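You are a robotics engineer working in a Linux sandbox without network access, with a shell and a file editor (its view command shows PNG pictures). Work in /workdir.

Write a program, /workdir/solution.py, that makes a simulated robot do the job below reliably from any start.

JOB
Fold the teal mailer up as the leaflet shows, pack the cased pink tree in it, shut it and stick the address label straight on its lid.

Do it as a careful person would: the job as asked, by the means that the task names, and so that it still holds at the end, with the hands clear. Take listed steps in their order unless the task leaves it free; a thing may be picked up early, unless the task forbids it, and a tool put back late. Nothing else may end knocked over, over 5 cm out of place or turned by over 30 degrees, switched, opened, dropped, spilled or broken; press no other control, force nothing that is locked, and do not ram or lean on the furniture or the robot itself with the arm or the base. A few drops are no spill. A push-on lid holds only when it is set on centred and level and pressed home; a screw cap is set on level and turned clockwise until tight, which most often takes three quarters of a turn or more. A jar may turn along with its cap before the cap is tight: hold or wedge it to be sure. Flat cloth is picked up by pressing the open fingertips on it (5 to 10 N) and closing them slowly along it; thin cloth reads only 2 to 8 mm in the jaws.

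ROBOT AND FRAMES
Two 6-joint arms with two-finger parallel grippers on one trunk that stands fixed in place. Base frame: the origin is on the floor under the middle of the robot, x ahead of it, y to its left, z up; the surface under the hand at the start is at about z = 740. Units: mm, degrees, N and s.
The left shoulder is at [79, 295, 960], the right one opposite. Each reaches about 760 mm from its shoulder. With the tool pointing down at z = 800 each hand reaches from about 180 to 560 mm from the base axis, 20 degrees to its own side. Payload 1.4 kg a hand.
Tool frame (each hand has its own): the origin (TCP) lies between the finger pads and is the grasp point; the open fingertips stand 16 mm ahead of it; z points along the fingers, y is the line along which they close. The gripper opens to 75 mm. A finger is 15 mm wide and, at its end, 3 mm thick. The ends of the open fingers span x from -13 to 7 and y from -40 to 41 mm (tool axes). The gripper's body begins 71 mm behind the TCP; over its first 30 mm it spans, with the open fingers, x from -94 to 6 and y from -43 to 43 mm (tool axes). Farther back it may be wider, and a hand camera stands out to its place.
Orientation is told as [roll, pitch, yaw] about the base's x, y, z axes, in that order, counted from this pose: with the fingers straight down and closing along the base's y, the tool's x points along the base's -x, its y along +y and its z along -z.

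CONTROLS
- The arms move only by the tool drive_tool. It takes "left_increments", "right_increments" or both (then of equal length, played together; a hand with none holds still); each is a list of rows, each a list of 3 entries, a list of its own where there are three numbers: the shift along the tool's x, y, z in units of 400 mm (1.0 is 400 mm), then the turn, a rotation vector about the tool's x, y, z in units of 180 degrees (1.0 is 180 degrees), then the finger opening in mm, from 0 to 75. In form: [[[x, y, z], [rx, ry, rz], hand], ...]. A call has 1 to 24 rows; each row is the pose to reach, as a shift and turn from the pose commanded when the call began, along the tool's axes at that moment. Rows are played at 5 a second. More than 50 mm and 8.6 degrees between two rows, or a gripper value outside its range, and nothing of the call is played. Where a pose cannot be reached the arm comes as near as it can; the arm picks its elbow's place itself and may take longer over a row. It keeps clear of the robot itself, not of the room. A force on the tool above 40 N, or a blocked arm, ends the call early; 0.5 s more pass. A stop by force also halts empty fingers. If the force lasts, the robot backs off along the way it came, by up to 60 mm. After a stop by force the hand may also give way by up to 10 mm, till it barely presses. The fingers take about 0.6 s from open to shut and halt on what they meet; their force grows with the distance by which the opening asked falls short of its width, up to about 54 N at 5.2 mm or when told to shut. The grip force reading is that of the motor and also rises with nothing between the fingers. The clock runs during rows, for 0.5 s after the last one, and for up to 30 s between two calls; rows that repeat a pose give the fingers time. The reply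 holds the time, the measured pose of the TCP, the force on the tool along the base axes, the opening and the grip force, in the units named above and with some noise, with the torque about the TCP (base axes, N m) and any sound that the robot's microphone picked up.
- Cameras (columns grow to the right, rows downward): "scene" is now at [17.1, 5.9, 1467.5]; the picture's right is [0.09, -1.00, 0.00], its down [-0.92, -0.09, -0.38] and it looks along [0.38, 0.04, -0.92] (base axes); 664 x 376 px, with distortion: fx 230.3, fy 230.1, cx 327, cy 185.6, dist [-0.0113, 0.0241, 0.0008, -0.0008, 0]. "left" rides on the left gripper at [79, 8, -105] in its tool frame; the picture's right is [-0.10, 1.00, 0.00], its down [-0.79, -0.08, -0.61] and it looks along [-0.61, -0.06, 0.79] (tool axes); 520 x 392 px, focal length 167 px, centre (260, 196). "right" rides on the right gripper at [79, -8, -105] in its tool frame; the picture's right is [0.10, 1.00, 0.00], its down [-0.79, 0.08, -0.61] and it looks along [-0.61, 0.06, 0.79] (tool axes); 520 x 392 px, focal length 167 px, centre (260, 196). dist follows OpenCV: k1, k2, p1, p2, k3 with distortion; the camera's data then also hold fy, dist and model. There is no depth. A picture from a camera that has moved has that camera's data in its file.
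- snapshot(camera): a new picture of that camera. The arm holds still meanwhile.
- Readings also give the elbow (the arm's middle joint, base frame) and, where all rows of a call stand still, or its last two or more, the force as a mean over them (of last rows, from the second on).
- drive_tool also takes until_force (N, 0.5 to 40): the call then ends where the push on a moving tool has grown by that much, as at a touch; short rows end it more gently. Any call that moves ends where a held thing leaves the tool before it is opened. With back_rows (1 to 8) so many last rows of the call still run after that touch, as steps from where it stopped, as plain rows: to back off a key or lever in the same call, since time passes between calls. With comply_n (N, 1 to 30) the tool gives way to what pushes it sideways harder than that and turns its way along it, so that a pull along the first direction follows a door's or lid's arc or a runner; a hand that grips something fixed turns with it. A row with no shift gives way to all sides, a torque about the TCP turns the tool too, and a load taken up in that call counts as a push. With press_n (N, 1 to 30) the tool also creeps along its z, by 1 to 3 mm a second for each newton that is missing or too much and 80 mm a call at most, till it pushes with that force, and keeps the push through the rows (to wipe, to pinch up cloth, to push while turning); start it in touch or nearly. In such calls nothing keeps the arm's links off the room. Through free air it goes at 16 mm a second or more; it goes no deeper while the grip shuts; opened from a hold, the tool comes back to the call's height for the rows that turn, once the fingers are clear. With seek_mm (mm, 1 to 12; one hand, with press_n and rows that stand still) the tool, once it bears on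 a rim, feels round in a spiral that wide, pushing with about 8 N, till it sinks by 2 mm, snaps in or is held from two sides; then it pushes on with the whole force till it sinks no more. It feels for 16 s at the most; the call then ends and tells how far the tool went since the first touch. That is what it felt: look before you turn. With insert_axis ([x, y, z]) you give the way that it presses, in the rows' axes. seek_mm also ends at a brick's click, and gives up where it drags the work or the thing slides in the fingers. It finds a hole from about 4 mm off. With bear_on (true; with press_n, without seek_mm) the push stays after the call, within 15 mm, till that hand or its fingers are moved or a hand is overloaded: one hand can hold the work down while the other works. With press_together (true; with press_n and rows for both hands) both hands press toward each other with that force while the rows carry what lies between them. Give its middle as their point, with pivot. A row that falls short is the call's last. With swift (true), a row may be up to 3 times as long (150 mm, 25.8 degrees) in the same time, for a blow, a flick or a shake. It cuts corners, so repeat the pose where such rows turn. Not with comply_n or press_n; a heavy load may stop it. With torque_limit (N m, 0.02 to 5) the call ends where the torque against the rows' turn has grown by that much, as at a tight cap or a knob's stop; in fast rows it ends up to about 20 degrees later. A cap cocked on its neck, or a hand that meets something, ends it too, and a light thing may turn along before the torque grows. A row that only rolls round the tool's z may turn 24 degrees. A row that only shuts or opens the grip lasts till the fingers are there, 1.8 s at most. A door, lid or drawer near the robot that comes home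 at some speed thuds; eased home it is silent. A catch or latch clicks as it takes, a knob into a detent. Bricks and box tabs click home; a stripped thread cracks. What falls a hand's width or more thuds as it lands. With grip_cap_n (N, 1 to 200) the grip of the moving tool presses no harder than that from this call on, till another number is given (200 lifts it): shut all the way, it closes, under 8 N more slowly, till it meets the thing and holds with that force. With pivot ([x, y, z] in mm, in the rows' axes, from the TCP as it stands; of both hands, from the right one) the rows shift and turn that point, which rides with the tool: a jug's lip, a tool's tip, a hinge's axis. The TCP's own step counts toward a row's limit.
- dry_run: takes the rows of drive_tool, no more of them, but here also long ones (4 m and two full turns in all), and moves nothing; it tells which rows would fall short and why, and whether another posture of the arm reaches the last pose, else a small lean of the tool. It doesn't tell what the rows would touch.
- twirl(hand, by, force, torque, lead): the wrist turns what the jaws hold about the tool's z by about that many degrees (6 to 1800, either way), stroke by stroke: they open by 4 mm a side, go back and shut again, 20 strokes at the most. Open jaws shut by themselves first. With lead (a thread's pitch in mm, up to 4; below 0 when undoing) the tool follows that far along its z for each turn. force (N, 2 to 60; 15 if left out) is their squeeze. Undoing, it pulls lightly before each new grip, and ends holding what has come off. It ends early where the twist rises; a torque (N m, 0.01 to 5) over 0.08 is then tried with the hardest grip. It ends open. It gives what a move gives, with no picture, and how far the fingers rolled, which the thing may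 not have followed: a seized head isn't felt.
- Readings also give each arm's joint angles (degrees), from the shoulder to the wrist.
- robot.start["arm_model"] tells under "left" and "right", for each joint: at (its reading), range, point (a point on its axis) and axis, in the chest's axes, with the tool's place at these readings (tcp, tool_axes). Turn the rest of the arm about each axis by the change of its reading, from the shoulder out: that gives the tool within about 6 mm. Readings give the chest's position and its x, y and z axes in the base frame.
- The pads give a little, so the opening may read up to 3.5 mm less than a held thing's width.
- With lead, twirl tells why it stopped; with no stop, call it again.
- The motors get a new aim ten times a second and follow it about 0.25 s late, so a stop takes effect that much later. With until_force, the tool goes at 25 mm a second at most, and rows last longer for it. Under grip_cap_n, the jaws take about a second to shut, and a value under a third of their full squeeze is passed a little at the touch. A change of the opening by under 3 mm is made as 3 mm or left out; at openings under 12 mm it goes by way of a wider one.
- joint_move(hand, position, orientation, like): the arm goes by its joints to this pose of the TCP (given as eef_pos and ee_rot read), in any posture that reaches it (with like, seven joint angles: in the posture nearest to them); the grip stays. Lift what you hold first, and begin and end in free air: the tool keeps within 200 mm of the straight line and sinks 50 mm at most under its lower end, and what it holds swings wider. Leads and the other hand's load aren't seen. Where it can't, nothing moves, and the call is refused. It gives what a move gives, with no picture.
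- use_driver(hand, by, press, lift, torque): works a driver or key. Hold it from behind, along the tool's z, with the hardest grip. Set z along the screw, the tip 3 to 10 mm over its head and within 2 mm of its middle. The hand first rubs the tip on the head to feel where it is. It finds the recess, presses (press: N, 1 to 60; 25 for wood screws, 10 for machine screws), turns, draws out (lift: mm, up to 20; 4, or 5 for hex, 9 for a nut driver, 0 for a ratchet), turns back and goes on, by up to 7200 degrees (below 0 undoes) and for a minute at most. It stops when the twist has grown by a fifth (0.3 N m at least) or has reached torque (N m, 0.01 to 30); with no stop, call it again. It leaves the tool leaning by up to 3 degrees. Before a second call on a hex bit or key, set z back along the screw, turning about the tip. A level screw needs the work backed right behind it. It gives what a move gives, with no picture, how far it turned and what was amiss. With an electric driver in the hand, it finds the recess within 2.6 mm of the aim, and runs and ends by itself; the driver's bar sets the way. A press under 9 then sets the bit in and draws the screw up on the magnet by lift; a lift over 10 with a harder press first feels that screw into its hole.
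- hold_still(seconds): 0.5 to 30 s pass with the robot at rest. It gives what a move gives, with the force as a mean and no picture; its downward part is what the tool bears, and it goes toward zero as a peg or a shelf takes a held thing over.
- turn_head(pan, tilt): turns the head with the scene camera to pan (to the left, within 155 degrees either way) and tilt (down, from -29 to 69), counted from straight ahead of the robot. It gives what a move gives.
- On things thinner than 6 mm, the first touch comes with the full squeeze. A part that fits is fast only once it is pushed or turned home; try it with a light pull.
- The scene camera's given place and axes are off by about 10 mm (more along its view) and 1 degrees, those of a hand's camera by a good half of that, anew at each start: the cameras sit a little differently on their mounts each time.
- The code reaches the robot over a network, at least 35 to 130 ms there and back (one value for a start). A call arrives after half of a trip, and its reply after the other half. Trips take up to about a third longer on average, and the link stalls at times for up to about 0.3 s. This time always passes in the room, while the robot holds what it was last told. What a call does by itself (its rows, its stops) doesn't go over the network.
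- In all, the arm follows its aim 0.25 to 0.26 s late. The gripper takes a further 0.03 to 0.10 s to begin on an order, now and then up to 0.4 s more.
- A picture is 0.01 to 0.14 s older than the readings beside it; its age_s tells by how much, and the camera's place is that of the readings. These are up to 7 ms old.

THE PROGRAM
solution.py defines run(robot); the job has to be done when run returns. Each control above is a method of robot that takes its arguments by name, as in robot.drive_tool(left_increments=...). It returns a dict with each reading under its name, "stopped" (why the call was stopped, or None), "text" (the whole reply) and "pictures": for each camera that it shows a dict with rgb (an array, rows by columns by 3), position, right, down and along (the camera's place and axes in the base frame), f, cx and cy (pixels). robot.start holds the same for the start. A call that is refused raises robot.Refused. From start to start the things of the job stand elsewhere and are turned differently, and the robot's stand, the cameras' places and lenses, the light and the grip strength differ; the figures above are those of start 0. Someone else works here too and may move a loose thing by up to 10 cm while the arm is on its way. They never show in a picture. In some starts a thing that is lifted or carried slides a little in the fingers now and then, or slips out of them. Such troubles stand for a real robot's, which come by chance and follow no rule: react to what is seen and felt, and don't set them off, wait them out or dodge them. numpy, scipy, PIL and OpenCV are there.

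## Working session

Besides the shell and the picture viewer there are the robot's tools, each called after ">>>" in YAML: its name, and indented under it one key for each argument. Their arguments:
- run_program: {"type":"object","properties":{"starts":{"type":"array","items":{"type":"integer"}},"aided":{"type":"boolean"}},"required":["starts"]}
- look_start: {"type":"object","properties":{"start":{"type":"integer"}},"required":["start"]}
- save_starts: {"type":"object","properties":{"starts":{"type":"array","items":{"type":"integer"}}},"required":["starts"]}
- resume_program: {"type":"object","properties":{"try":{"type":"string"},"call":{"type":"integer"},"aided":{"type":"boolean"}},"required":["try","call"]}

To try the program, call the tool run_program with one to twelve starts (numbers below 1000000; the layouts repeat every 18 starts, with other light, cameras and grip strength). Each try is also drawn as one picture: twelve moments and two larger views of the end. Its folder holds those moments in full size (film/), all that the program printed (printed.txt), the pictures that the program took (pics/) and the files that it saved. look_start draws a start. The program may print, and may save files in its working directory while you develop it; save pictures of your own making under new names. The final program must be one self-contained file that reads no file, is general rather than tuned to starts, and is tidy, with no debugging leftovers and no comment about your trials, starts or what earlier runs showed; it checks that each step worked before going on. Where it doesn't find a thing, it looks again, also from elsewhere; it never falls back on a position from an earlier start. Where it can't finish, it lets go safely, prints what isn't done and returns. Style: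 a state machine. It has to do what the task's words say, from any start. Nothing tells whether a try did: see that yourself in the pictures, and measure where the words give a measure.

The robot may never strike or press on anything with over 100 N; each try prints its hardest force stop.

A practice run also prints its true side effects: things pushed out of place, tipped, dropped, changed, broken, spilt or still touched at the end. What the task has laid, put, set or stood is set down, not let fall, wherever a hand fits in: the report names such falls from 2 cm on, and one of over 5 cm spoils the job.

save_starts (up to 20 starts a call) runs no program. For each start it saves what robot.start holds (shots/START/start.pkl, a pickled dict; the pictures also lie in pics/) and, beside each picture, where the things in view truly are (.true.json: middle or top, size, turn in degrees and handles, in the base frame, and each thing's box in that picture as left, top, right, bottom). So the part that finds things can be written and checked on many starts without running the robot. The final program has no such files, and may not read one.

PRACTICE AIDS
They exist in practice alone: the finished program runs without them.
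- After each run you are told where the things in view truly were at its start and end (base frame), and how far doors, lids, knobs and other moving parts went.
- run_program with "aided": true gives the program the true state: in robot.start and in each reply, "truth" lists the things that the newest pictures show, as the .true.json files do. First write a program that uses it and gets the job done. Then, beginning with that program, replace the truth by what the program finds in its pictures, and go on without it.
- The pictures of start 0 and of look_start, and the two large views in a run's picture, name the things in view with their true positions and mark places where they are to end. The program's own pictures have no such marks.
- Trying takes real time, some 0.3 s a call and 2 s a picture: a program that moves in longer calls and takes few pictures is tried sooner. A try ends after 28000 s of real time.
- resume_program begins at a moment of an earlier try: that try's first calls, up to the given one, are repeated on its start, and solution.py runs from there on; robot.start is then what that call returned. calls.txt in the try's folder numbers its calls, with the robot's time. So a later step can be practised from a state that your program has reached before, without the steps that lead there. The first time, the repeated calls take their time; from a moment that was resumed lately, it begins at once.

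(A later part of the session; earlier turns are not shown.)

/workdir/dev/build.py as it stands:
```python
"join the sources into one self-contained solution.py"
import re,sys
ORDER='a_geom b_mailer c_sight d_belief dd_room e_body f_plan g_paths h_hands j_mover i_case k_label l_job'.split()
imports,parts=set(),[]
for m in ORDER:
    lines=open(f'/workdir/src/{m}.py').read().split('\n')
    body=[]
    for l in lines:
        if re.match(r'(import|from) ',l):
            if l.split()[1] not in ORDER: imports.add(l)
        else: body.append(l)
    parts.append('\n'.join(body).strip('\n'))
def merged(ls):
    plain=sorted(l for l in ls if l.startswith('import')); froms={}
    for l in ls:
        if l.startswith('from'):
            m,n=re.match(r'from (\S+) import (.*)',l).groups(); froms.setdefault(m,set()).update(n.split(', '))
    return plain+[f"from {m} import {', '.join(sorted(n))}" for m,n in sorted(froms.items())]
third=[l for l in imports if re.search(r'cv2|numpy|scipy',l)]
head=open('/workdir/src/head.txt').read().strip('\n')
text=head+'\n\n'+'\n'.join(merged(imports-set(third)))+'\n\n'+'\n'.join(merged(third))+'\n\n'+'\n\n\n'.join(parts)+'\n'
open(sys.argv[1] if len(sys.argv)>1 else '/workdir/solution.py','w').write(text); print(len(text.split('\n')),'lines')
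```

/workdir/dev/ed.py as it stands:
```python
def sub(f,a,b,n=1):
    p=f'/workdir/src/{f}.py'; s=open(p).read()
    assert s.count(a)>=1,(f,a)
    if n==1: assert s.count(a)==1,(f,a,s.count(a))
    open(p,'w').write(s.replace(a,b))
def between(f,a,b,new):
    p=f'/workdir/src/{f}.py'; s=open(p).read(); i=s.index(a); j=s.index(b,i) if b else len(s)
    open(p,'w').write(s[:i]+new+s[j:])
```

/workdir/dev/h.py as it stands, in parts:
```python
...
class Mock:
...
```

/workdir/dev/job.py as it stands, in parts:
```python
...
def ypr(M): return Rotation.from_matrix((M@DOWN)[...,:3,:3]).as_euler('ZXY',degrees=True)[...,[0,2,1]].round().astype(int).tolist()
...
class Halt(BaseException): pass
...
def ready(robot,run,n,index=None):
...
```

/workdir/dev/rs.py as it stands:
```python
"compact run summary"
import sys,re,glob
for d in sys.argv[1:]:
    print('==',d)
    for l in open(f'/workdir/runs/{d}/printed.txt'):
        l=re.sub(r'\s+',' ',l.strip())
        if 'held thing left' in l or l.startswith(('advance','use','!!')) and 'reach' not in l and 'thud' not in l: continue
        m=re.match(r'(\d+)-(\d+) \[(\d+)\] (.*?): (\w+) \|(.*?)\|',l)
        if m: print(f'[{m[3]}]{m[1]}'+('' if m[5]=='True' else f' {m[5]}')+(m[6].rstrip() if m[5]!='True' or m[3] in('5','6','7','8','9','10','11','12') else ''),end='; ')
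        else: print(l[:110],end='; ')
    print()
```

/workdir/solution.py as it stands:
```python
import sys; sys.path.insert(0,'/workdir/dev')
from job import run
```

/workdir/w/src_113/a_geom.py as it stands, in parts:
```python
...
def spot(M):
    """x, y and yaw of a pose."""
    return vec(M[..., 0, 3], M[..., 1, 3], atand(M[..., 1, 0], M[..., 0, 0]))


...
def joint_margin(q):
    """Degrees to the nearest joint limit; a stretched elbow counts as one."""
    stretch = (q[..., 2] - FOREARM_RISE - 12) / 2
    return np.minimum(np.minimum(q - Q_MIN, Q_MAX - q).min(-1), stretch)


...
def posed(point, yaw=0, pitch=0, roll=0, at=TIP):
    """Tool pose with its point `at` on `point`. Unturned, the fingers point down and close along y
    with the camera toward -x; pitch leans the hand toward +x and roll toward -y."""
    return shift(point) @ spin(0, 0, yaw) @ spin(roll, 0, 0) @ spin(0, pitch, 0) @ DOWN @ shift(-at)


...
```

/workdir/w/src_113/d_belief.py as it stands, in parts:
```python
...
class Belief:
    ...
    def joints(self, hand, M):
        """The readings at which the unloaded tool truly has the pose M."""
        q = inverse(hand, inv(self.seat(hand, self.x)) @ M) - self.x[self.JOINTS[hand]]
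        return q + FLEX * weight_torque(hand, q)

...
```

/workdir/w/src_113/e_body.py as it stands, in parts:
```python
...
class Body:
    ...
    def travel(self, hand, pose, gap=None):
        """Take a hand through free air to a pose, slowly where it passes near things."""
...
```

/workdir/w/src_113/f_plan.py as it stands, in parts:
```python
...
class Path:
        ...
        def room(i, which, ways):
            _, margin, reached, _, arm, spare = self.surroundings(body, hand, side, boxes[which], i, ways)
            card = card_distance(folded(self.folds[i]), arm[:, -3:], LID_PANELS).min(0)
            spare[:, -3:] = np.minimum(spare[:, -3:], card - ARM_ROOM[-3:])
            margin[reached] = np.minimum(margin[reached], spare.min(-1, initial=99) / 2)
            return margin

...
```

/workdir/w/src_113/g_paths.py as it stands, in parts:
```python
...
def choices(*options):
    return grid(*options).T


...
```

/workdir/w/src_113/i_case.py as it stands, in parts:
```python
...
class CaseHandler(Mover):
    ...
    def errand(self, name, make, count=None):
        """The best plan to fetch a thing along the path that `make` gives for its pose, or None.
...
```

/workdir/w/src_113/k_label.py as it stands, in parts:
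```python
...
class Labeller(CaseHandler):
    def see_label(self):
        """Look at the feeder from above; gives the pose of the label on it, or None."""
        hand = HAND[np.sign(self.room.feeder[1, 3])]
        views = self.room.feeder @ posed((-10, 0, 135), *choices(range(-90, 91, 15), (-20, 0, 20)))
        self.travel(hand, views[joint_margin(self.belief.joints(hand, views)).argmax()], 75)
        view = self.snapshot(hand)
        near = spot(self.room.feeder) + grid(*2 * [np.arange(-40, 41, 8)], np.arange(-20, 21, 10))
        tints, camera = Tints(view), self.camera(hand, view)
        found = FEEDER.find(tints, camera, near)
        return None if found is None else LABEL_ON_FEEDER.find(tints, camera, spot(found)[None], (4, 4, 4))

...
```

>>> run_program:
  starts: [45,47,48,49]
  aided: true

```text
start 45: the program ran to its end; ended at 2242 s after 1260 calls; force stops 0; side effects: none; picture: runs/113_start45/film.png
truly, at the start (base frame, mm): teal mailer middle [308.0, -2.0, 741.0], turned -71.0 degrees; cased pink tree middle [478.0, 314.0, 760.0], turned 134.0 degrees; teal mailer inside top [311.0, -1.0, 743.0], turned -71.0 degrees; address label middle [460.0, -307.0, 815.0], turned -102.0 degrees; teal mailer right outer wall middle [346.0, -113.0, 741.0], turned to -0.0 degrees (shut 90.0, open 0.0); teal mailer right wall top middle [356.0, -144.0, 741.0], turned to 0.0 degrees (shut 90.0, open 0.0); teal mailer left outer wall middle [269.0, 109.0, 741.0], turned to -0.0 degrees (shut 90.0, open 0.0); teal mailer left wall top middle [259.0, 140.0, 741.0], turned to 0.0 degrees (shut 90.0, open 0.0); teal mailer right front ear middle [262.0, -135.0, 741.0], turned to -0.0 degrees (shut 90.0, open 0.0); teal mailer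 left back ear middle [353.0, 131.0, 741.0], turned to 0.0 degrees (shut 90.0, open 0.0); teal mailer left inner wall middle [248.0, 170.0, 741.0], turned to 0.0 degrees (shut 90.0, open 0.0); teal mailer right inner wall middle [367.0, -174.0, 741.0], turned to 0.0 degrees (shut 90.0, open 0.0); teal mailer right back ear middle [426.0, -79.0, 741.0], turned to 0.0 degrees (shut 90.0, open 0.0); teal mailer front wall middle [225.0, -31.0, 741.0], turned to 0.0 degrees (shut 90.0, open 0.0); teal mailer left front ear middle [189.0, 75.0, 741.0], turned to -0.0 degrees (shut 90.0, open 0.0); teal mailer back wall middle [391.0, 27.0, 741.0], turned to -0.0 degrees (shut 90.0, open 0.0)
truly, at the end (base frame, mm): address label middle [422.0, -46.0, 799.0], turned -60.0 degrees; yellow citrine tree middle [306.0, 425.0, 772.0], turned -90.0 degrees; orange carnelian tree middle [271.0, 485.0, 772.0], turned -90.0 degrees; purple amethyst tree middle [351.0, 485.0, 772.0], turned -90.0 degrees; blue sodalite tree middle [386.0, 425.0, 772.0], turned -90.0 degrees; stepped side middle [383.0, 551.0, 850.0], turned -90.0 degrees; green aventurine tree middle [436.0, 485.0, 772.0], turned -90.0 degrees; stepped side middle [383.0, 599.0, 850.0], turned -90.0 degrees; red garnet tree middle [471.0, 425.0, 772.0], turned -90.0 degrees; slotted block middle [384.0, 575.0, 750.0], turned -90.0 degrees; label feeder middle [499.0, -315.0, 777.0], turned -102.0 degrees; teal mailer right wall top middle [455.0, -110.0, 800.0], turned to 81.2 degrees (shut 90.0, open 0.0); teal mailer right outer wall middle [456.0, -113.0, 771.0], turned to 89.6 degrees (shut 90.0, open 0.0); teal mailer right inner wall middle [453.0, -107.0, 772.0], turned to 98.0 degrees (shut 90.0, open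 0.0); walnut stand base middle [383.0, 750.0, 749.0], turned -90.0 degrees; teal mailer front wall middle [361.0, -66.0, 770.0], turned to 90.1 degrees (shut 90.0, open 0.0)
truly, parts that move: teal mailer right outer wall turns from 90 (shut) to 0 (open) degrees: -0 at the start, -0.6 to 90.5 on the way, 89.6 at the end; teal mailer right wall top turns from 90 (shut) to 0 (open) degrees: 0 at the start, -0.7 to 103.5 on the way, 81.2 at the end; teal mailer left outer wall turns from 90 (shut) to 0 (open) degrees: -0 at the start, -0 to 90.5 on the way, 89.6 at the end; teal mailer left wall top turns from 90 (shut) to 0 (open) degrees: 0 at the start, -0.3 to 101.5 on the way, 79.8 at the end; teal mailer right front ear turns from 90 (shut) to 0 (open) degrees: -0 at the start, -2.5 to 137.5 on the way, 89.5 at the end; teal mailer left back ear turns from 90 (shut) to 0 (open) degrees: 0 at the start, 0 to 134.9 on the way, 89.5 at the end; teal mailer left inner wall turns from 90 (shut) to 0 (open) degrees: 0 at the start, 0 to 113.5 on the way, 99.3 at the end; teal mailer right inner wall turns from 90 (shut) to 0 (open) degrees: 0 at the start, 0 to 112.9 on the way, 98 at the end
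: click, click
789-859 [14] close the left side: True | front ?/89 back ?/86 lid ?/7 tuck ?/-2 Lfear 90/89 Lbear ?/89 Louter ?/90 Ltop 80/80 Linner ?/100 Lwing ?/4 Rbear ?/92 Rinner ?/29 Rwing ?/9 | box 443 45 -14 est 449 39 -14 193s 471M
  spot [380. 220.  20.] 6s
  advance 874 8 True [380. 220.  20.] 37s
  use rr 2 [[0, -28, 58], [0, -28, -2]] hold front 26 1 at [377. 226.  20.] 50s
859-919 [16] crease the top of the right side: True | lid 0/-3 tuck 0/2 Lbear 90/89 Louter 90/90 Linner 99/100 Lwing -1/1 Rfear ?/85 Rbear ?/74 Router ?/27 Rtop ?/67 Rinner ?/10 Rwing ?/4 | box 357 224 21 est 366 220 20 216s 471M
  use rr 12 [[0, -40, 42], [0, -40, 0]] hold front 26 7 at [366. 220.  20.] 0s
  !! 955 heard: click, click
919-968 [17] close the right side: True | Rfear ?/90 Rbear ?/89 Router ?/90 Rtop ?/80 Rinner ?/100 | box 352 219 22 est 361 216 21 168s 471M
968-970 [19] pack the tree: TROUBLE |  | box 352 219 22 est 361 216 21 3s 471M
pack the tree: there is no place where the hands can do it
  case to [470. 310. 105.] [454.0, 322.0, 760.0]
  spot [340. -40.  20.] 9s
  advance 1014 9 True [340. -40.  20.] 42s
  use ll 4 [[-90, 0, 0], [-90, 0, 0]] at [338. -40.  20.] 58s
  case to [338. -40. 110.] [330.0, -34.0, 763.0]
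973-1044 [19] pack the tree: True | Rtop 81/80 Rwing 5/5 | box 334 -38 21 est 339 -40 20 134s 471M
  use ll 3 [[-75, -40, -40], [-75, -40, -30]] hold lid 34 -0 at [339. -40.  20.] 2s
1044-1082 [20] bend the tuck flap: True | tuck ?/70 | box 330 -40 22 est 336 -41 21 95s 471M
  use ll 3 [[30, 40, -50], [30, -10, -60]] hold tuck 30 4 at [336. -41.  21.] 2s
1082-1117 [21] bend the left wing: True | Lwing ?/87 | box 330 -40 21 est 336 -43 21 93s 471M
  use rr 0 [[0, -10, 60], [-30, -10, 60]] hold tuck 30 7 at [336. -43.  21.] 2s
1117-1155 [22] bend the right wing: True | Rwing 89/87 | box 330 -41 22 est 334 -41 20 88s 471M
  spot [420. -40.  30.] 7s
  advance 1171 4 True [420. -40.  30.] 38s
1155-1175 [23] line the mailer up: True | Rfear 90/90 | box 412 -36 31 est 417 -40 30 52s 471M
  use ll 13 [[-90, -40, -25], [-90, -40, 2]] at [417. -40.  30.] 0s
   fit 1200 left 0.34 48
1175-1204 [24] shut the lid: True | front 90/90 back ?/90 lid ?/90 tuck ?/89 Router 90/90 Rinner 98/100 | box 413 -36 30 est 418 -39 30 59s 471M
   fit 1222 left 0.53 29
1204-1233 [25] lay the label on the lid: True |  | box 412 -36 30 est 419 -39 30 75s 471M
1233-1260 [26] press the label down: True |  | est 418 -39 30 32s 471M
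The mailer is folded, packed, shut and labelled.

start 47: the program ran to its end; ended at 1673 s after 933 calls; force stops 0; side effects: none; picture: runs/113_start47/film.png
truly, at the start (base frame, mm): teal mailer middle [420.0, -34.0, 741.0], turned -88.0 degrees; cased pink tree middle [680.0, 275.0, 760.0], turned 71.0 degrees; teal mailer inside top [424.0, -34.0, 743.0], turned -88.0 degrees; address label middle [625.0, -283.0, 815.0], turned -104.0 degrees; orange carnelian tree middle [421.0, 485.0, 772.0], turned -90.0 degrees; yellow citrine tree middle [456.0, 425.0, 772.0], turned -90.0 degrees; purple amethyst tree middle [501.0, 485.0, 772.0], turned -90.0 degrees; blue sodalite tree middle [536.0, 425.0, 772.0], turned -90.0 degrees; stepped side middle [533.0, 551.0, 850.0], turned -90.0 degrees; stepped side middle [533.0, 599.0, 850.0], turned -90.0 degrees; slotted block middle [534.0, 575.0, 750.0], turned -90.0 degrees; green aventurine tree middle [586.0, 485.0, 772.0], turned -90.0 degrees; teal mailer right inner wall middle [426.0, -216.0, 741.0], turned to 0.0 degrees (shut 90.0, open 0.0); red garnet tree middle [621.0, 425.0, 772.0], turned -90.0 degrees; teal mailer left inner wall middle [415.0, 147.0, 741.0], turned to 0.0 degrees (shut 90.0, open 0.0); teal mailer right wall top middle [425.0, -184.0, 741.0], turned to 0.0 degrees (shut 90.0, open 0.0)
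truly, at the end (base frame, mm): address label middle [625.0, -283.0, 815.0], turned -104.0 degrees; orange carnelian tree middle [421.0, 485.0, 772.0], turned -90.0 degrees; yellow citrine tree middle [456.0, 425.0, 772.0], turned -90.0 degrees; purple amethyst tree middle [501.0, 485.0, 772.0], turned -90.0 degrees; blue sodalite tree middle [536.0, 425.0, 772.0], turned -90.0 degrees; stepped side middle [533.0, 551.0, 850.0], turned -90.0 degrees; green aventurine tree middle [586.0, 485.0, 772.0], turned -90.0 degrees; stepped side middle [533.0, 599.0, 850.0], turned -90.0 degrees; slotted block middle [534.0, 575.0, 750.0], turned -90.0 degrees; teal mailer right wall top middle [385.0, -131.0, 800.0], turned to 79.9 degrees (shut 90.0, open 0.0); red garnet tree middle [621.0, 425.0, 772.0], turned -90.0 degrees; teal mailer right outer wall middle [385.0, -134.0, 771.0], turned to 89.6 degrees (shut 90.0, open 0.0); teal mailer right inner wall middle [384.0, -127.0, 772.0], turned to 99.3 degrees (shut 90.0, open 0.0); teal mailer left wall top middle [357.0, 37.0, 800.0], turned to 80.5 degrees (shut 90.0, open 0.0)
truly, parts that move: teal mailer right inner wall turns from 90 (shut) to 0 (open) degrees: 0 at the start, -0.2 to 111.5 on the way, 99.3 at the end; teal mailer left inner wall turns from 90 (shut) to 0 (open) degrees: 0 at the start, -0.1 to 120.4 on the way, 98.7 at the end; teal mailer right wall top turns from 90 (shut) to 0 (open) degrees: 0 at the start, -0.1 to 96.4 on the way, 79.9 at the end; teal mailer left wall top turns from 90 (shut) to 0 (open) degrees: 0 at the start, -0.2 to 101.8 on the way, 80.5 at the end; teal mailer left outer wall turns from 90 (shut) to 0 (open) degrees: -0 at the start, -0.1 to 90.4 on the way, 89.6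 at the end; teal mailer left front ear turns from 90 (shut) to 0 (open) degrees: -0 at the start, -2.5 to 133.3 on the way, 89.5 at the end; teal mailer left back ear turns from 90 (shut) to 0 (open) degrees: 0 at the start, -1 to 132.8 on the way, 89.5 at the end; teal mailer left lid wing turns from 90 (shut) to 0 (open) degrees: 0 at the start, -2.3 to 155.1 on the way, 89 at the end
80/80 Rinner 99/100 | box 430 -164 9 est 432 -155 9 174s 466M
  spot [360. -40.  10.] 7s
  advance 727 6 True [360. -40.  10.] 35s
  use ll 3 [[-90, 0, 0], [-90, 0, 0]] at [363. -39.   9.] 49s
  case to [363. -39.  99.] [365.0, -52.0, 763.0]
709-754 [19] pack the tree: True |  | box 362 -47 9 est 363 -39 9 88s 466M
  use ll 3 [[-75, -50, -40], [-75, -50, -30]] hold lid 34 4 at [363. -39.   9.] 2s
754-791 [20] bend the tuck flap: True | tuck ?/70 | box 362 -48 9 est 363 -40 10 94s 466M
  use ll 2 [[45, 40, -50], [45, 10, -60]] hold tuck 30 7 at [363. -40.  10.] 2s
   fit 794 right 0.54 99
791-829 [21] bend the left wing: True | Lwing ?/87 | box 364 -48 10 est 365 -42 10 95s 466M
  use rr 1 [[-75, 50, 30], [-90, 50, 30]] hold tuck 30 7 at [365. -42.  10.] 2s
   fit 832 left 0.51 89
829-867 [22] bend the right wing: True | Rwing 89/87 | box 368 -49 10 est 369 -40 10 93s 466M
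  use ll 1 [[-90, -40, -25], [-90, -40, 2]] at [369. -40.  10.] 0s
867-897 [24] shut the lid: True | back ?/89 lid ?/91 tuck ?/89 Ltop 80/80 | box 371 -47 9 est 372 -39 11 63s 466M
897-898 [25] lay the label on the lid: TROUBLE |  | box 371 -47 9 est 372 -39 11 1s 466M
lay the label on the lid: the right hand cannot reach its place
901-902 [25] lay the label on the lid: TROUBLE |  | box 371 -47 9 est 371 -39 10 1s 466M
lay the label on the lid: the right hand cannot reach its place
905-906 [25] lay the label on the lid: TROUBLE |  | box 371 -47 9 est 371 -39 10 1s 466M
lay the label on the lid: the right hand cannot reach its place
909-910 [25] lay the label on the lid: TROUBLE |  | box 371 -47 9 est 371 -39 10 1s 466M
lay the label on the lid: the right hand cannot reach its place
913-914 [25] lay the label on the lid: TROUBLE |  | box 371 -47 9 est 371 -39 10 1s 466M
lay the label on the lid: the right hand cannot reach its place
917-918 [25] lay the label on the lid: TROUBLE |  | box 371 -47 9 est 371 -39 10 1s 466M
lay the label on the lid: the right hand cannot reach its place
921-922 [25] lay the label on the lid: TROUBLE |  | box 371 -47 9 est 371 -39 10 1s 466M
lay the label on the lid: the right hand cannot reach its place
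925-926 [25] lay the label on the lid: TROUBLE |  | box 371 -47 9 est 371 -39 10 1s 466M
lay the label on the lid: the right hand cannot reach its place
929-930 [25] lay the label on the lid: TROUBLE |  | box 371 -47 9 est 371 -39 10 1s 466M
lay the label on the lid: the right hand cannot reach its place
Not done: lay the label on the lid; press the label down

start 48: the program ran to its end; ended at 2121 s after 1124 calls; force stops 0; side effects: none; picture: runs/113_start48/film.png
truly, at the start (base frame, mm): teal mailer middle [362.0, 139.0, 741.0], turned -105.0 degrees; cased pink tree middle [374.0, 405.0, 760.0], turned -164.0 degrees; teal mailer inside top [366.0, 138.0, 743.0], turned -105.0 degrees; address label middle [383.0, -198.0, 815.0], turned -103.0 degrees; teal mailer right wall top middle [323.0, -6.0, 741.0], turned to 0.0 degrees (shut 90.0, open 0.0); teal mailer right inner wall middle [315.0, -37.0, 741.0], turned to 0.0 degrees (shut 90.0, open 0.0); teal mailer right outer wall middle [332.0, 25.0, 741.0], turned to -0.0 degrees (shut 90.0, open 0.0); teal mailer right front ear middle [250.0, 54.0, 741.0], turned to -0.0 degrees (shut 90.0, open 0.0); teal mailer right back ear middle [417.0, 9.0, 741.0], turned to 0.0 degrees (shut 90.0, open 0.0); teal mailer left front ear middle [308.0, 269.0, 741.0], turned to -0.0 degrees (shut 90.0, open 0.0); teal mailer front wall middle [278.0, 162.0, 741.0], turned to 0.0 degrees (shut 90.0, open 0.0); teal mailer left outer wall middle [393.0, 252.0, 741.0], turned to -0.0 degrees (shut 90.0, open 0.0); teal mailer left wall top middle [402.0, 283.0, 741.0], turned to 0.0 degrees (shut 90.0, open 0.0); teal mailer left inner wall middle [410.0, 314.0, 741.0], turned to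 0.0 degrees (shut 90.0, open 0.0); teal mailer back wall middle [447.0, 116.0, 741.0], turned to -0.0 degrees (shut 90.0, open 0.0); label feeder middle [422.0, -207.0, 777.0], turned -103.0 degrees
truly, at the end (base frame, mm): address label middle [372.0, 6.0, 799.0], turned -71.0 degrees; yellow citrine tree middle [306.0, 525.0, 772.0], turned -90.0 degrees; blue sodalite tree middle [386.0, 525.0, 772.0], turned -90.0 degrees; orange carnelian tree middle [271.0, 585.0, 772.0], turned -90.0 degrees; purple amethyst tree middle [351.0, 585.0, 772.0], turned -90.0 degrees; red garnet tree middle [471.0, 525.0, 772.0], turned -90.0 degrees; green aventurine tree middle [436.0, 585.0, 772.0], turned -90.0 degrees; stepped side middle [383.0, 651.0, 850.0], turned -90.0 degrees; label feeder middle [421.0, -207.0, 777.0], turned -103.0 degrees; stepped side middle [383.0, 699.0, 850.0], turned -90.0 degrees; new roller middle [431.0, -650.0, 766.0], turned -90.0 degrees; slotted block middle [384.0, 675.0, 750.0], turned -90.0 degrees; roller cradle middle [431.0, -645.0, 752.0], turned -90.0 degrees; teal mailer left wall top middle [329.0, 100.0, 800.0], turned to 80.6 degrees (shut 90.0, open 0.0); teal mailer left outer wall middle [328.0, 103.0, 771.0], turned to 89.6 degrees (shut 90.0, open 0.0); teal mailer left inner wall middle [331.0, 96.0, 772.0], turned to 98.6 degrees (shut 90.0, open 0.0)
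truly, parts that move: teal mailer right wall top turns from 90 (shut) to 0 (open) degrees: 0 at the start, -0.1 to 90.9 on the way, 79.3 at the end; teal mailer right inner wall turns from 90 (shut) to 0 (open) degrees: 0 at the start, 0 to 116.8 on the way, 99.9 at the end; teal mailer right outer wall turns from 90 (shut) to 0 (open) degrees: -0 at the start, -0.1 to 90.5 on the way, 89.6 at the end; teal mailer right front ear turns from 90 (shut) to 0 (open) degrees: -0 at the start, -2.4 to 131.6 on the way, 89.5 at the end; teal mailer right back ear turns from 90 (shut) to 0 (open) degrees: 0 at the start, 0 to 132.6 on the way, 89.5 at the end; teal mailer left front ear turns from 90 (shut) to 0 (open) degrees: -0 at the start, -2.4 to 141.3 on the way, 89.5 at the end; teal mailer front wall turns from 90 (shut) to 0 (open) degrees: 0 at the start, 0 to 136.3 on the way, 90.4 at the end; teal mailer left outer wall turns from 90 (shut) to 0 (open) degrees: -0 at the start, -1.6 to 90.5 on the way, 89.6 at the end
88 [15] press the left side home: True | front ?/89 back ?/86 Rbear ?/76 Rinner ?/28 | box 431 96 14 est 438 88 12 28s 459M
  spot [440. 220.  30.] 5s
  advance 704 6 True [440. 220.  30.] 37s
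  use rr 2 [[0, -28, 58], [0, -28, -2]] hold front 26 3 at [437. 219.  30.] 46s
688-751 [16] crease the top of the right side: True | Lbear 90/89 Louter 90/90 Linner 99/100 Rfear ?/84 Router ?/25 Rtop ?/67 Rinner ?/4 | box 429 231 31 est 438 223 30 199s 459M
  use rr 2 [[0, -40, 42], [0, -40, 0]] hold front 26 12 at [438. 223.  30.] 0s
  !! 794 heard: click, click
751-806 [17] close the right side: True | Rfear ?/89 Rbear ?/89 Router ?/90 Rtop ?/80 Rinner ?/100 | box 429 229 30 est 439 221 29 162s 459M
806-808 [19] pack the tree: TROUBLE |  | box 429 229 30 est 439 221 29 4s 459M
pack the tree: there is no place where the hands can do it
811-813 [19] pack the tree: TROUBLE |  | box 429 229 30 est 439 222 29 19s 459M
pack the tree: there is no place where the hands can do it
816-818 [19] pack the tree: TROUBLE |  | box 429 229 30 est 439 222 29 3s 459M
pack the tree: there is no place where the hands can do it
  case to [545. 310. 105.] [532.0, 320.0, 760.0]
  spot [340.  20.  20.] 9s
  advance 869 8 True [340.  20.  20.] 36s
  use ll 4 [[-90, 0, 0], [-90, 0, 0]] at [341.  22.  20.] 51s
  case to [341.  22. 110.] [336.0, 31.0, 763.0]
821-899 [19] pack the tree: True |  | box 335 28 22 est 341 22 20 151s 459M
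  use ll 3 [[-75, -40, -40], [-75, -40, -30]] hold lid 34 1 at [341.  22.  20.] 2s
899-936 [20] bend the tuck flap: True | tuck ?/70 | box 333 26 22 est 338 20 21 94s 459M
  use ll 3 [[45, 40, -40], [60, 20, -50]] hold tuck 30 7 at [338.  20.  21.] 1s
   fit 939 right 0.60 124
936-973 [21] bend the left wing: True | lid ?/1 Lwing 89/87 | box 333 25 22 est 339 19 21 90s 459M
  use rr 1 [[-30, 20, 60], [-30, -10, 60]] hold tuck 30 7 at [339.  19.  21.] 2s
973-1012 [22] bend the right wing: True | Rwing ?/87 | box 331 24 22 est 337 20 20 98s 459M
  spot [360.  20.  20.] 7s
  advance 1029 2 True [360.  20.  20.] 36s
1012-1033 [23] line the mailer up: True |  | box 357 20 21 est 363 14 20 55s 459M
  use ll 5 [[-90, -40, -24], [-90, -40, 2]] at [363.  14.  20.] 0s
1033-1062 [24] shut the lid: True | back ?/91 lid ?/91 tuck ?/89 | box 360 19 21 est 366 14 19 64s 459M
1062-1097 [25] lay the label on the lid: True |  | est 364 13 19 95s 459M
1097-1124 [26] press the label down: True |  | box 359 20 21 est 365 13 19 38s 459M
The mailer is folded, packed, shut and labelled.

start 49: the program ran to its end; ended at 1877 s after 1012 calls; force stops 0; side effects: none; picture: runs/113_start49/film.png
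truly, at the start (base frame, mm): teal mailer middle [325.0, -19.0, 741.0], turned -81.0 degrees; cased pink tree middle [364.0, 259.0, 760.0], turned -135.0 degrees; teal mailer inside top [329.0, -18.0, 743.0], turned -81.0 degrees; address label middle [397.0, -340.0, 815.0], turned -90.0 degrees; teal mailer left outer wall middle [306.0, 97.0, 741.0], turned to -0.0 degrees (shut 90.0, open 0.0); teal mailer right wall top middle [349.0, -166.0, 741.0], turned to 0.0 degrees (shut 90.0, open 0.0); teal mailer right inner wall middle [354.0, -198.0, 741.0], turned to 0.0 degrees (shut 90.0, open 0.0); teal mailer left wall top middle [300.0, 129.0, 741.0], turned to 0.0 degrees (shut 90.0, open 0.0); teal mailer right outer wall middle [344.0, -135.0, 741.0], turned to -0.0 degrees (shut 90.0, open 0.0); teal mailer left inner wall middle [295.0, 161.0, 741.0], turned to 0.0 degrees (shut 90.0, open 0.0); teal mailer left back ear middle [392.0, 105.0, 741.0], turned to 0.0 degrees (shut 90.0, open 0.0); teal mailer right back ear middle [428.0, -114.0, 741.0], turned to 0.0 degrees (shut 90.0, open 0.0); teal mailer left front ear middle [221.0, 77.0, 741.0], turned to -0.0 degrees (shut 90.0, open 0.0); teal mailer right front ear middle [257.0, -142.0, 741.0], turned to -0.0 degrees (shut 90.0, open 0.0); teal mailer back wall middle [412.0, -4.0, 741.0], turned to -0.0 degrees (shut 90.0, open 0.0); label feeder middle [437.0, -340.0, 777.0], turned -90.0 degrees
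truly, at the end (base frame, mm): address label middle [394.0, -32.0, 799.0], turned -61.0 degrees; stepped side middle [383.0, 501.0, 850.0], turned -90.0 degrees; purple amethyst tree middle [351.0, 435.0, 772.0], turned -90.0 degrees; yellow citrine tree middle [306.0, 375.0, 772.0], turned -90.0 degrees; orange carnelian tree middle [271.0, 435.0, 772.0], turned -90.0 degrees; blue sodalite tree middle [386.0, 375.0, 772.0], turned -90.0 degrees; stepped side middle [383.0, 549.0, 850.0], turned -90.0 degrees; green aventurine tree middle [436.0, 435.0, 772.0], turned -90.0 degrees; label feeder middle [437.0, -340.0, 777.0], turned -90.0 degrees; red garnet tree middle [471.0, 375.0, 772.0], turned -90.0 degrees; slotted block middle [384.0, 525.0, 750.0], turned -90.0 degrees; walnut stand base middle [383.0, 700.0, 749.0], turned -90.0 degrees; teal mailer right wall top middle [428.0, -94.0, 800.0], turned to 79.0 degrees (shut 90.0, open 0.0); teal mailer left wall top middle [344.0, 55.0, 800.0], turned to 79.6 degrees (shut 90.0, open 0.0); teal mailer right outer wall middle [429.0, -97.0, 771.0], turned to 89.6 degrees (shut 90.0, open 0.0); teal mailer right inner wall middle [426.0, -91.0, 772.0], turned to 100.1 degrees (shut 90.0, open 0.0)
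truly, parts that move: teal mailer left outer wall turns from 90 (shut) to 0 (open) degrees: -0 at the start, -0.4 to 90.4 on the way, 89.6 at the end; teal mailer right wall top turns from 90 (shut) to 0 (open) degrees: 0 at the start, 0 to 90.3 on the way, 79 at the end; teal mailer right inner wall turns from 90 (shut) to 0 (open) degrees: 0 at the start, 0 to 117.8 on the way, 100.1 at the end; teal mailer left wall top turns from 90 (shut) to 0 (open) degrees: 0 at the start, 0 to 101.7 on the way, 79.6 at the end; teal mailer right outer wall turns from 90 (shut) to 0 (open) degrees: -0 at the start, -0.1 to 90.5 on the way, 89.6 at the end; teal mailer left inner wall turns from 90 (shut) to 0 (open) degrees: 0 at the start, 0 to 112.1 on the way, 99.6 at the end; teal mailer left back ear turns from 90 (shut) to 0 (open) degrees: 0 at the start, -0.6 to 132.6 on the way, 89.5 at the end; teal mailer right back ear turns from 90 (shut) to 0 (open) degrees: 0 at the start, 0 to 133.8 on the way, 89.5 at the end
 ?/23 Ltop ?/67 Linner ?/10 | box 426 -22 -20 est 419 -20 -20 139s 466M
  use ll 3 [[0, -30, -42], [0, -30, 0]] hold left back ear 26 5 at [419. -20. -20.] 0s
  STOP 600 stopped in row 3 (left hand): the held thing left the tool; the commanded pose is now the measured one
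  !! 614 heard: click, click
568-626 [14] close the left side: True | front ?/89 back ?/87 lid ?/6 Lfear ?/90 Lbear ?/90 Louter ?/89 Ltop ?/80 Linner ?/100 Rbear ?/95 Rinner 25/30 Rwing 0/4 | box 407 -19 -11 est 400 -18 -11 181s 466M
  spot [380. 180.  20.] 6s
  advance 644 8 True [380. 180.  20.] 42s
  use rr 2 [[0, -28, 58], [0, -28, -2]] hold front 26 2 at [380. 180.  19.] 55s
626-686 [16] crease the top of the right side: True | lid ?/-2 Ltop 80/80 Rfear ?/84 Rbear ?/77 Router ?/23 Rtop ?/67 Rinner ?/-3 Rwing ?/0 | box 383 177 19 est 376 179 19 207s 466M
  use rr 7 [[0, -30, 42], [0, -30, 0]] hold front 26 4 at [376. 179.  19.] 0s
  !! 727 heard: click, click
686-739 [17] close the right side: True | Rfear ?/90 Rbear ?/90 Router ?/90 Rtop ?/80 Rinner ?/100 | box 377 173 18 est 371 175 19 154s 466M
  spot [340. -60.  20.] 9s
  advance 756 8 True [340. -60.  20.] 38s
  use ll 4 [[-90, -20, 0], [-90, -20, 0]] at [338. -58.  20.] 53s
  case to [338. -58. 110.] [343.0, -60.0, 763.0]
739-786 [19] pack the tree: True | Rtop 79/80 | box 344 -61 20 est 338 -58 20 96s 466M
  use rr 0 [[30, -20, 0], [30, -20, 0]] hold lid 34 5 at [338. -58.  20.] 3s
   fit 789 left 0.49 74
786-828 [20] bend the tuck flap: True | tuck ?/70 | box 338 -63 19 est 333 -61 19 108s 466M
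  use ll 2 [[30, 30, -50], [30, -10, -60]] hold tuck 30 7 at [333. -61.  19.] 2s
828-865 [21] bend the left wing: True | Lwing ?/87 | box 344 -61 19 est 337 -61 19 93s 466M
  use rr 0 [[-45, 30, 50], [-45, 0, 60]] hold tuck 30 7 at [337. -61.  19.] 2s
865-904 [22] bend the right wing: True | Rwing 90/87 | box 343 -62 19 est 337 -58 19 91s 466M
  spot [380. -20.  30.] 4s
   fit 907 left 0.59 160
  advance 920 3 True [380. -20.  30.] 33s
904-924 [23] line the mailer up: True | Lwing 89/88 | box 384 -20 30 est 379 -18 30 44s 466M
  use ll 8 [[-90, -28, -24], [-90, -28, 2]] at [379. -18.  30.] 0s
924-953 [24] shut the lid: True | back ?/91 lid ?/91 tuck ?/89 Router 90/90 Rinner 100/100 | box 386 -20 29 est 382 -16 30 63s 466M
953-986 [25] lay the label on the lid: True |  | est 382 -16 29 82s 466M
986-1012 [26] press the label down: True | Rfear 90/89 | box 386 -20 29 est 380 -17 30 36s 466M
The mailer is folded, packed, shut and labelled.
```

```bash
cd /workdir/dev; export OMP_NUM_THREADS=1 OPENBLAS_NUM_THREADS=1; python3 rs.py 113_start45 113_start47 113_start48 113_start49 | cut -c1-600; cat > t86.py <<'E'
from job import *
b=ready(Mock(),'113_start47',897,25)
print('feeder',spot(b.room.feeder))
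hand='right'
for x,z in ((-10,135),(-40,135),(-70,135),(-70,160)):
    yaw,pitch=choices(range(-90,91,15),(-40,-30,-20,0,20))
    V=b.room.feeder@posed((x,0,z),yaw,pitch); m=joint_margin(b.belief.joints(hand,V))
    print(x,z,[(p,round(m[pitch==p].max())) for p in (-40,-30,-20,0,20)])
p=b.errand('feeder',label_path,3); print(p and (p.hand,p.slack,ypr(p.local[[1,-1]])))
E
python3 t86.py
```

```text
== 113_start45
[0]0; [1]16; case to [620. 415. 0.] [607.0, 418.0, 760.0]; [2]47; spot [340. 20. 0.] 4s; [3]66; [4]116; !! 162 left hand out of reach, approached as far as the arm can: row 3 (row 3: the arm would meet the robot's ; [5]145 TROUBLE Rinner 25/25; crease the front wall: a move ended early: out of reach; !! 192 right hand out of reach, approached as far as the arm can: row 3 (row 3: the arm would meet the robot's; [5]174 TROUBLE; crease the front wall: a move ended early: out of reach; spot [380. -60. 50.] 21s; [5]203 TROUBLE; crease the front wall: no free way for the left hand; [5]268 False fron
== 113_start47
[0]0; [1]16; [3]43; [4]70; spot [460. -20. 40.] 24s; [5]101 False front ?/19; [5]166 front ?/39; [6]204 front 81/82; [7]225 back ?/12; [8]262 back ?/58; [9]298 back ?/54 Lbear ?/78; [10]327 front ?/79 Lfear ?/77; spot [420. -80. -30.] 8s; [11]354 TROUBLE front ?/82 back 55/52 Lfear 76/77 Lbear 75/77 Rbear 56/1; fold in the right back ear: the right hand is caught; [11]404 Rbear 77/78; [12]431 TROUBLE; fold in the right front ear: no free way for the right hand; [12]443 front ?/78 Rfear ?/77; [13]472; [14]513; [15]582; spot [ 420. -160. 10.] 8s; fit 650 right 0.60 196; [16]598; [17]658; spot [3
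== 113_start48
[0]0; [1]16; case to [575. 415. 150.] [562.0, 423.0, 760.0]; [2]45; [3]64; spot [380. 40. 40.] 16s; [4]93; [5]171 False front ?/24; [5]207 front ?/48; [6]245 front ?/82; [7]262 False; [7]300 back ?/14; [8]335 back ?/70 Lwing 6/7 Rinner ?/22; [9]372 back ?/63 Lbear ?/78; [10]402 TROUBLE front 80/81 back 63/63 Lbear 76/78 Rinner 25/25; fold in the left front ear: no free way for the left hand; !! 422 left hand out of reach, approached as far as the arm can: row 15 (row 15: the arm would meet the other ; [10]414 TROUBLE; fold in the left front ear: a move ended early: out of reach; !! 423 left ha
== 113_start49
[0]0; [1]16; case to [650. 415. 165.] [662.0, 405.0, 760.0]; [2]47; spot [420. 80. 60.] 11s; [3]66; [4]144; [5]171 False front ?/22; [5]208 front ?/40; [6]245 front ?/81; [7]264 False back ?/8; [7]303 back ?/19; spot [320. 80. -10.] 27s; [8]341 back ?/68 Linner 25/25 Rinner ?/24; [9]395 back ?/64 Lbear ?/77; [10]425 front ?/77 Lfear ?/81; [11]454 Rbear ?/77; spot [420. -20. -20.] 6s; [12]484 back ?/61 Rfear ?/77 Rinner 25/25; [13]530; [14]568; spot [380. 180. 20.] 6s; [16]626; [17]686; spot [340. -60. 20.] 9s; case to [338. -58. 110.] [343.0, -60.0, 763.0]; [19]739; fit 789 left 0.49 74; [20]7
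feeder [ 627.6 -271.   -11.3]
-10 135 [(-40, 27), (-30, 16), (-20, -9), (0, -28), (20, -19)]
-40 135 [(-40, 32), (-30, 23), (-20, 10), (0, -13), (20, -2)]
-70 135 [(-40, 37), (-30, 29), (-20, 19), (0, 4), (20, 14)]
-70 160 [(-40, 35), (-30, 27), (-20, 16), (0, -5), (20, 9)]
('right', np.float64(8.192138616774287), [[68, 0, -65], [90, 0, -45]])
```

```bash
cd /workdir; for r in 45 48; do echo == $r; grep -n "case to\|make room\|pack the" runs/113_start$r/printed.txt | cut -c1-130; done; cat dev/rs.py
```

```text
== 45
3:  case to [620. 415.   0.] [607.0, 418.0, 760.0]
4:47-66 [2] make room: True |  | box 308 -2 19 est 313 -5 18 34s 378M
76:968-970 [19] pack the tree: TROUBLE |  | box 352 219 22 est 361 216 21 3s 471M
77:pack the tree: there is no place where the hands can do it
78:  case to [470. 310. 105.] [454.0, 322.0, 760.0]
82:  case to [338. -40. 110.] [330.0, -34.0, 763.0]
83:973-1044 [19] pack the tree: True | Rtop 81/80 Rwing 5/5 | box 334 -38 21 est 339 -40 20 134s 471M
== 48
3:  case to [575. 415. 150.] [562.0, 423.0, 760.0]
4:45-64 [2] make room: True |  | box 362 139 -15 est 370 131 -16 34s 387M
60:806-808 [19] pack the tree: TROUBLE |  | box 429 229 30 est 439 221 29 4s 459M
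61:pack the tree: there is no place where the hands can do it
62:811-813 [19] pack the tree: TROUBLE |  | box 429 229 30 est 439 222 29 19s 459M
63:pack the tree: there is no place where the hands can do it
64:816-818 [19] pack the tree: TROUBLE |  | box 429 229 30 est 439 222 29 3s 459M
65:pack the tree: there is no place where the hands can do it
66:  case to [545. 310. 105.] [532.0, 320.0, 760.0]
70:  case to [341.  22. 110.] [336.0, 31.0, 763.0]
71:821-899 [19] pack the tree: True |  | box 335 28 22 est 341 22 20 151s 459M
"compact run summary"
import sys,re,glob
for d in sys.argv[1:]:
    print('==',d)
    for l in open(f'/workdir/runs/{d}/printed.txt'):
        l=re.sub(r'\s+',' ',l.strip())
        if 'held thing left' in l or l.startswith(('advance','use','!!')) and 'reach' not in l and 'thud' not in l: continue
        m=re.match(r'(\d+)-(\d+) \[(\d+)\] (.*?): (\w+) \|(.*?)\|',l)
        if m: print(f'[{m[3]}]{m[1]}'+('' if m[5]=='True' else f' {m[5]}')+(m[6].rstrip() if m[5]!='True' or m[3] in('5','6','7','8','9','10','11','12') else ''),end='; ')
        else: print(l[:110],end='; ')
    print()
```

```bash
cd /workdir/dev; export OMP_NUM_THREADS=1 OPENBLAS_NUM_THREADS=1; cat > /tmp/e4.py <<'E'
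import sys; sys.path.insert(0,'/workdir/dev')
from ed import *
sub('k_label',"""        views = self.room.feeder @ posed((-10, 0, 135), *choices(range(-90, 91, 15), (-20, 0, 20)))
        self.travel(hand, views[joint_margin(self.belief.joints(hand, views)).argmax()], 75)
""","""        back, yaw, pitch = choices((10, 40, 70), range(-90, 91, 15), (-20, 0, 20))
        views = self.room.feeder @ posed(vec(-back, 0, 135), yaw, pitch)
        margin = joint_margin(self.belief.joints(hand, views))
        self.travel(hand, views[(np.minimum(margin, 10) + margin / 50 - back / 10).argmax()], 75)
""")
E
python3 /tmp/e4.py; cat > t87.py <<'E'
from job import *
b=ready(Mock(),'113_start47',897,25)
b.snapshot=lambda c:(_ for _ in ()).throw(Halt())
try: Labeller.see_label(b)
except Halt: print('view at',b.aim('right')[:3,3].round(),ypr(b.aim('right')))
E
python3 t87.py; cd ..; python3 dev/build.py; wc solution.py; head -30 solution.py; python3 -c "import solution; print(len(solution.STATES))"; rm -rf w/src_114; cp -r src w/src_114; cp solution.py w/sol_114.py
```

```text
view at [ 582. -264.  890.] [4, -20, 0]
2919 lines
  2918  17508 147212 solution.py
"""Folds the teal mailer, packs the cased pink tree, shuts the lid and sticks the address label on it.

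A model of the mailer's creased blank is fitted to the pictures. That gives its place and every crease
angle, and it shows how the soft arms truly stand. For each fold the program chooses a hand, a way to turn
it and a place on the table that leave enough room, and afterwards it looks whether the fold has taken.
The state machine at the end of the file lists the steps.
"""

from collections import Counter
from contextlib import contextmanager, suppress
from copy import copy, deepcopy
from functools import cached_property, partial
from itertools import chain, product
from operator import attrgetter

import cv2
import numpy as np
from scipy import ndimage
from scipy.linalg import block_diag
from scipy.optimize import least_squares
from scipy.sparse import csgraph, csr_array
from scipy.spatial.distance import cdist
from scipy.spatial.transform import Rotation

# ---------------------------------------------------------------------------
# Poses: 4 x 4 matrices in mm and degrees; every function takes stacks of them
# ---------------------------------------------------------------------------

TABLE = 740.0
DOWN = np.diag([-1.0, 1.0, -1.0, 1.0])
27
```

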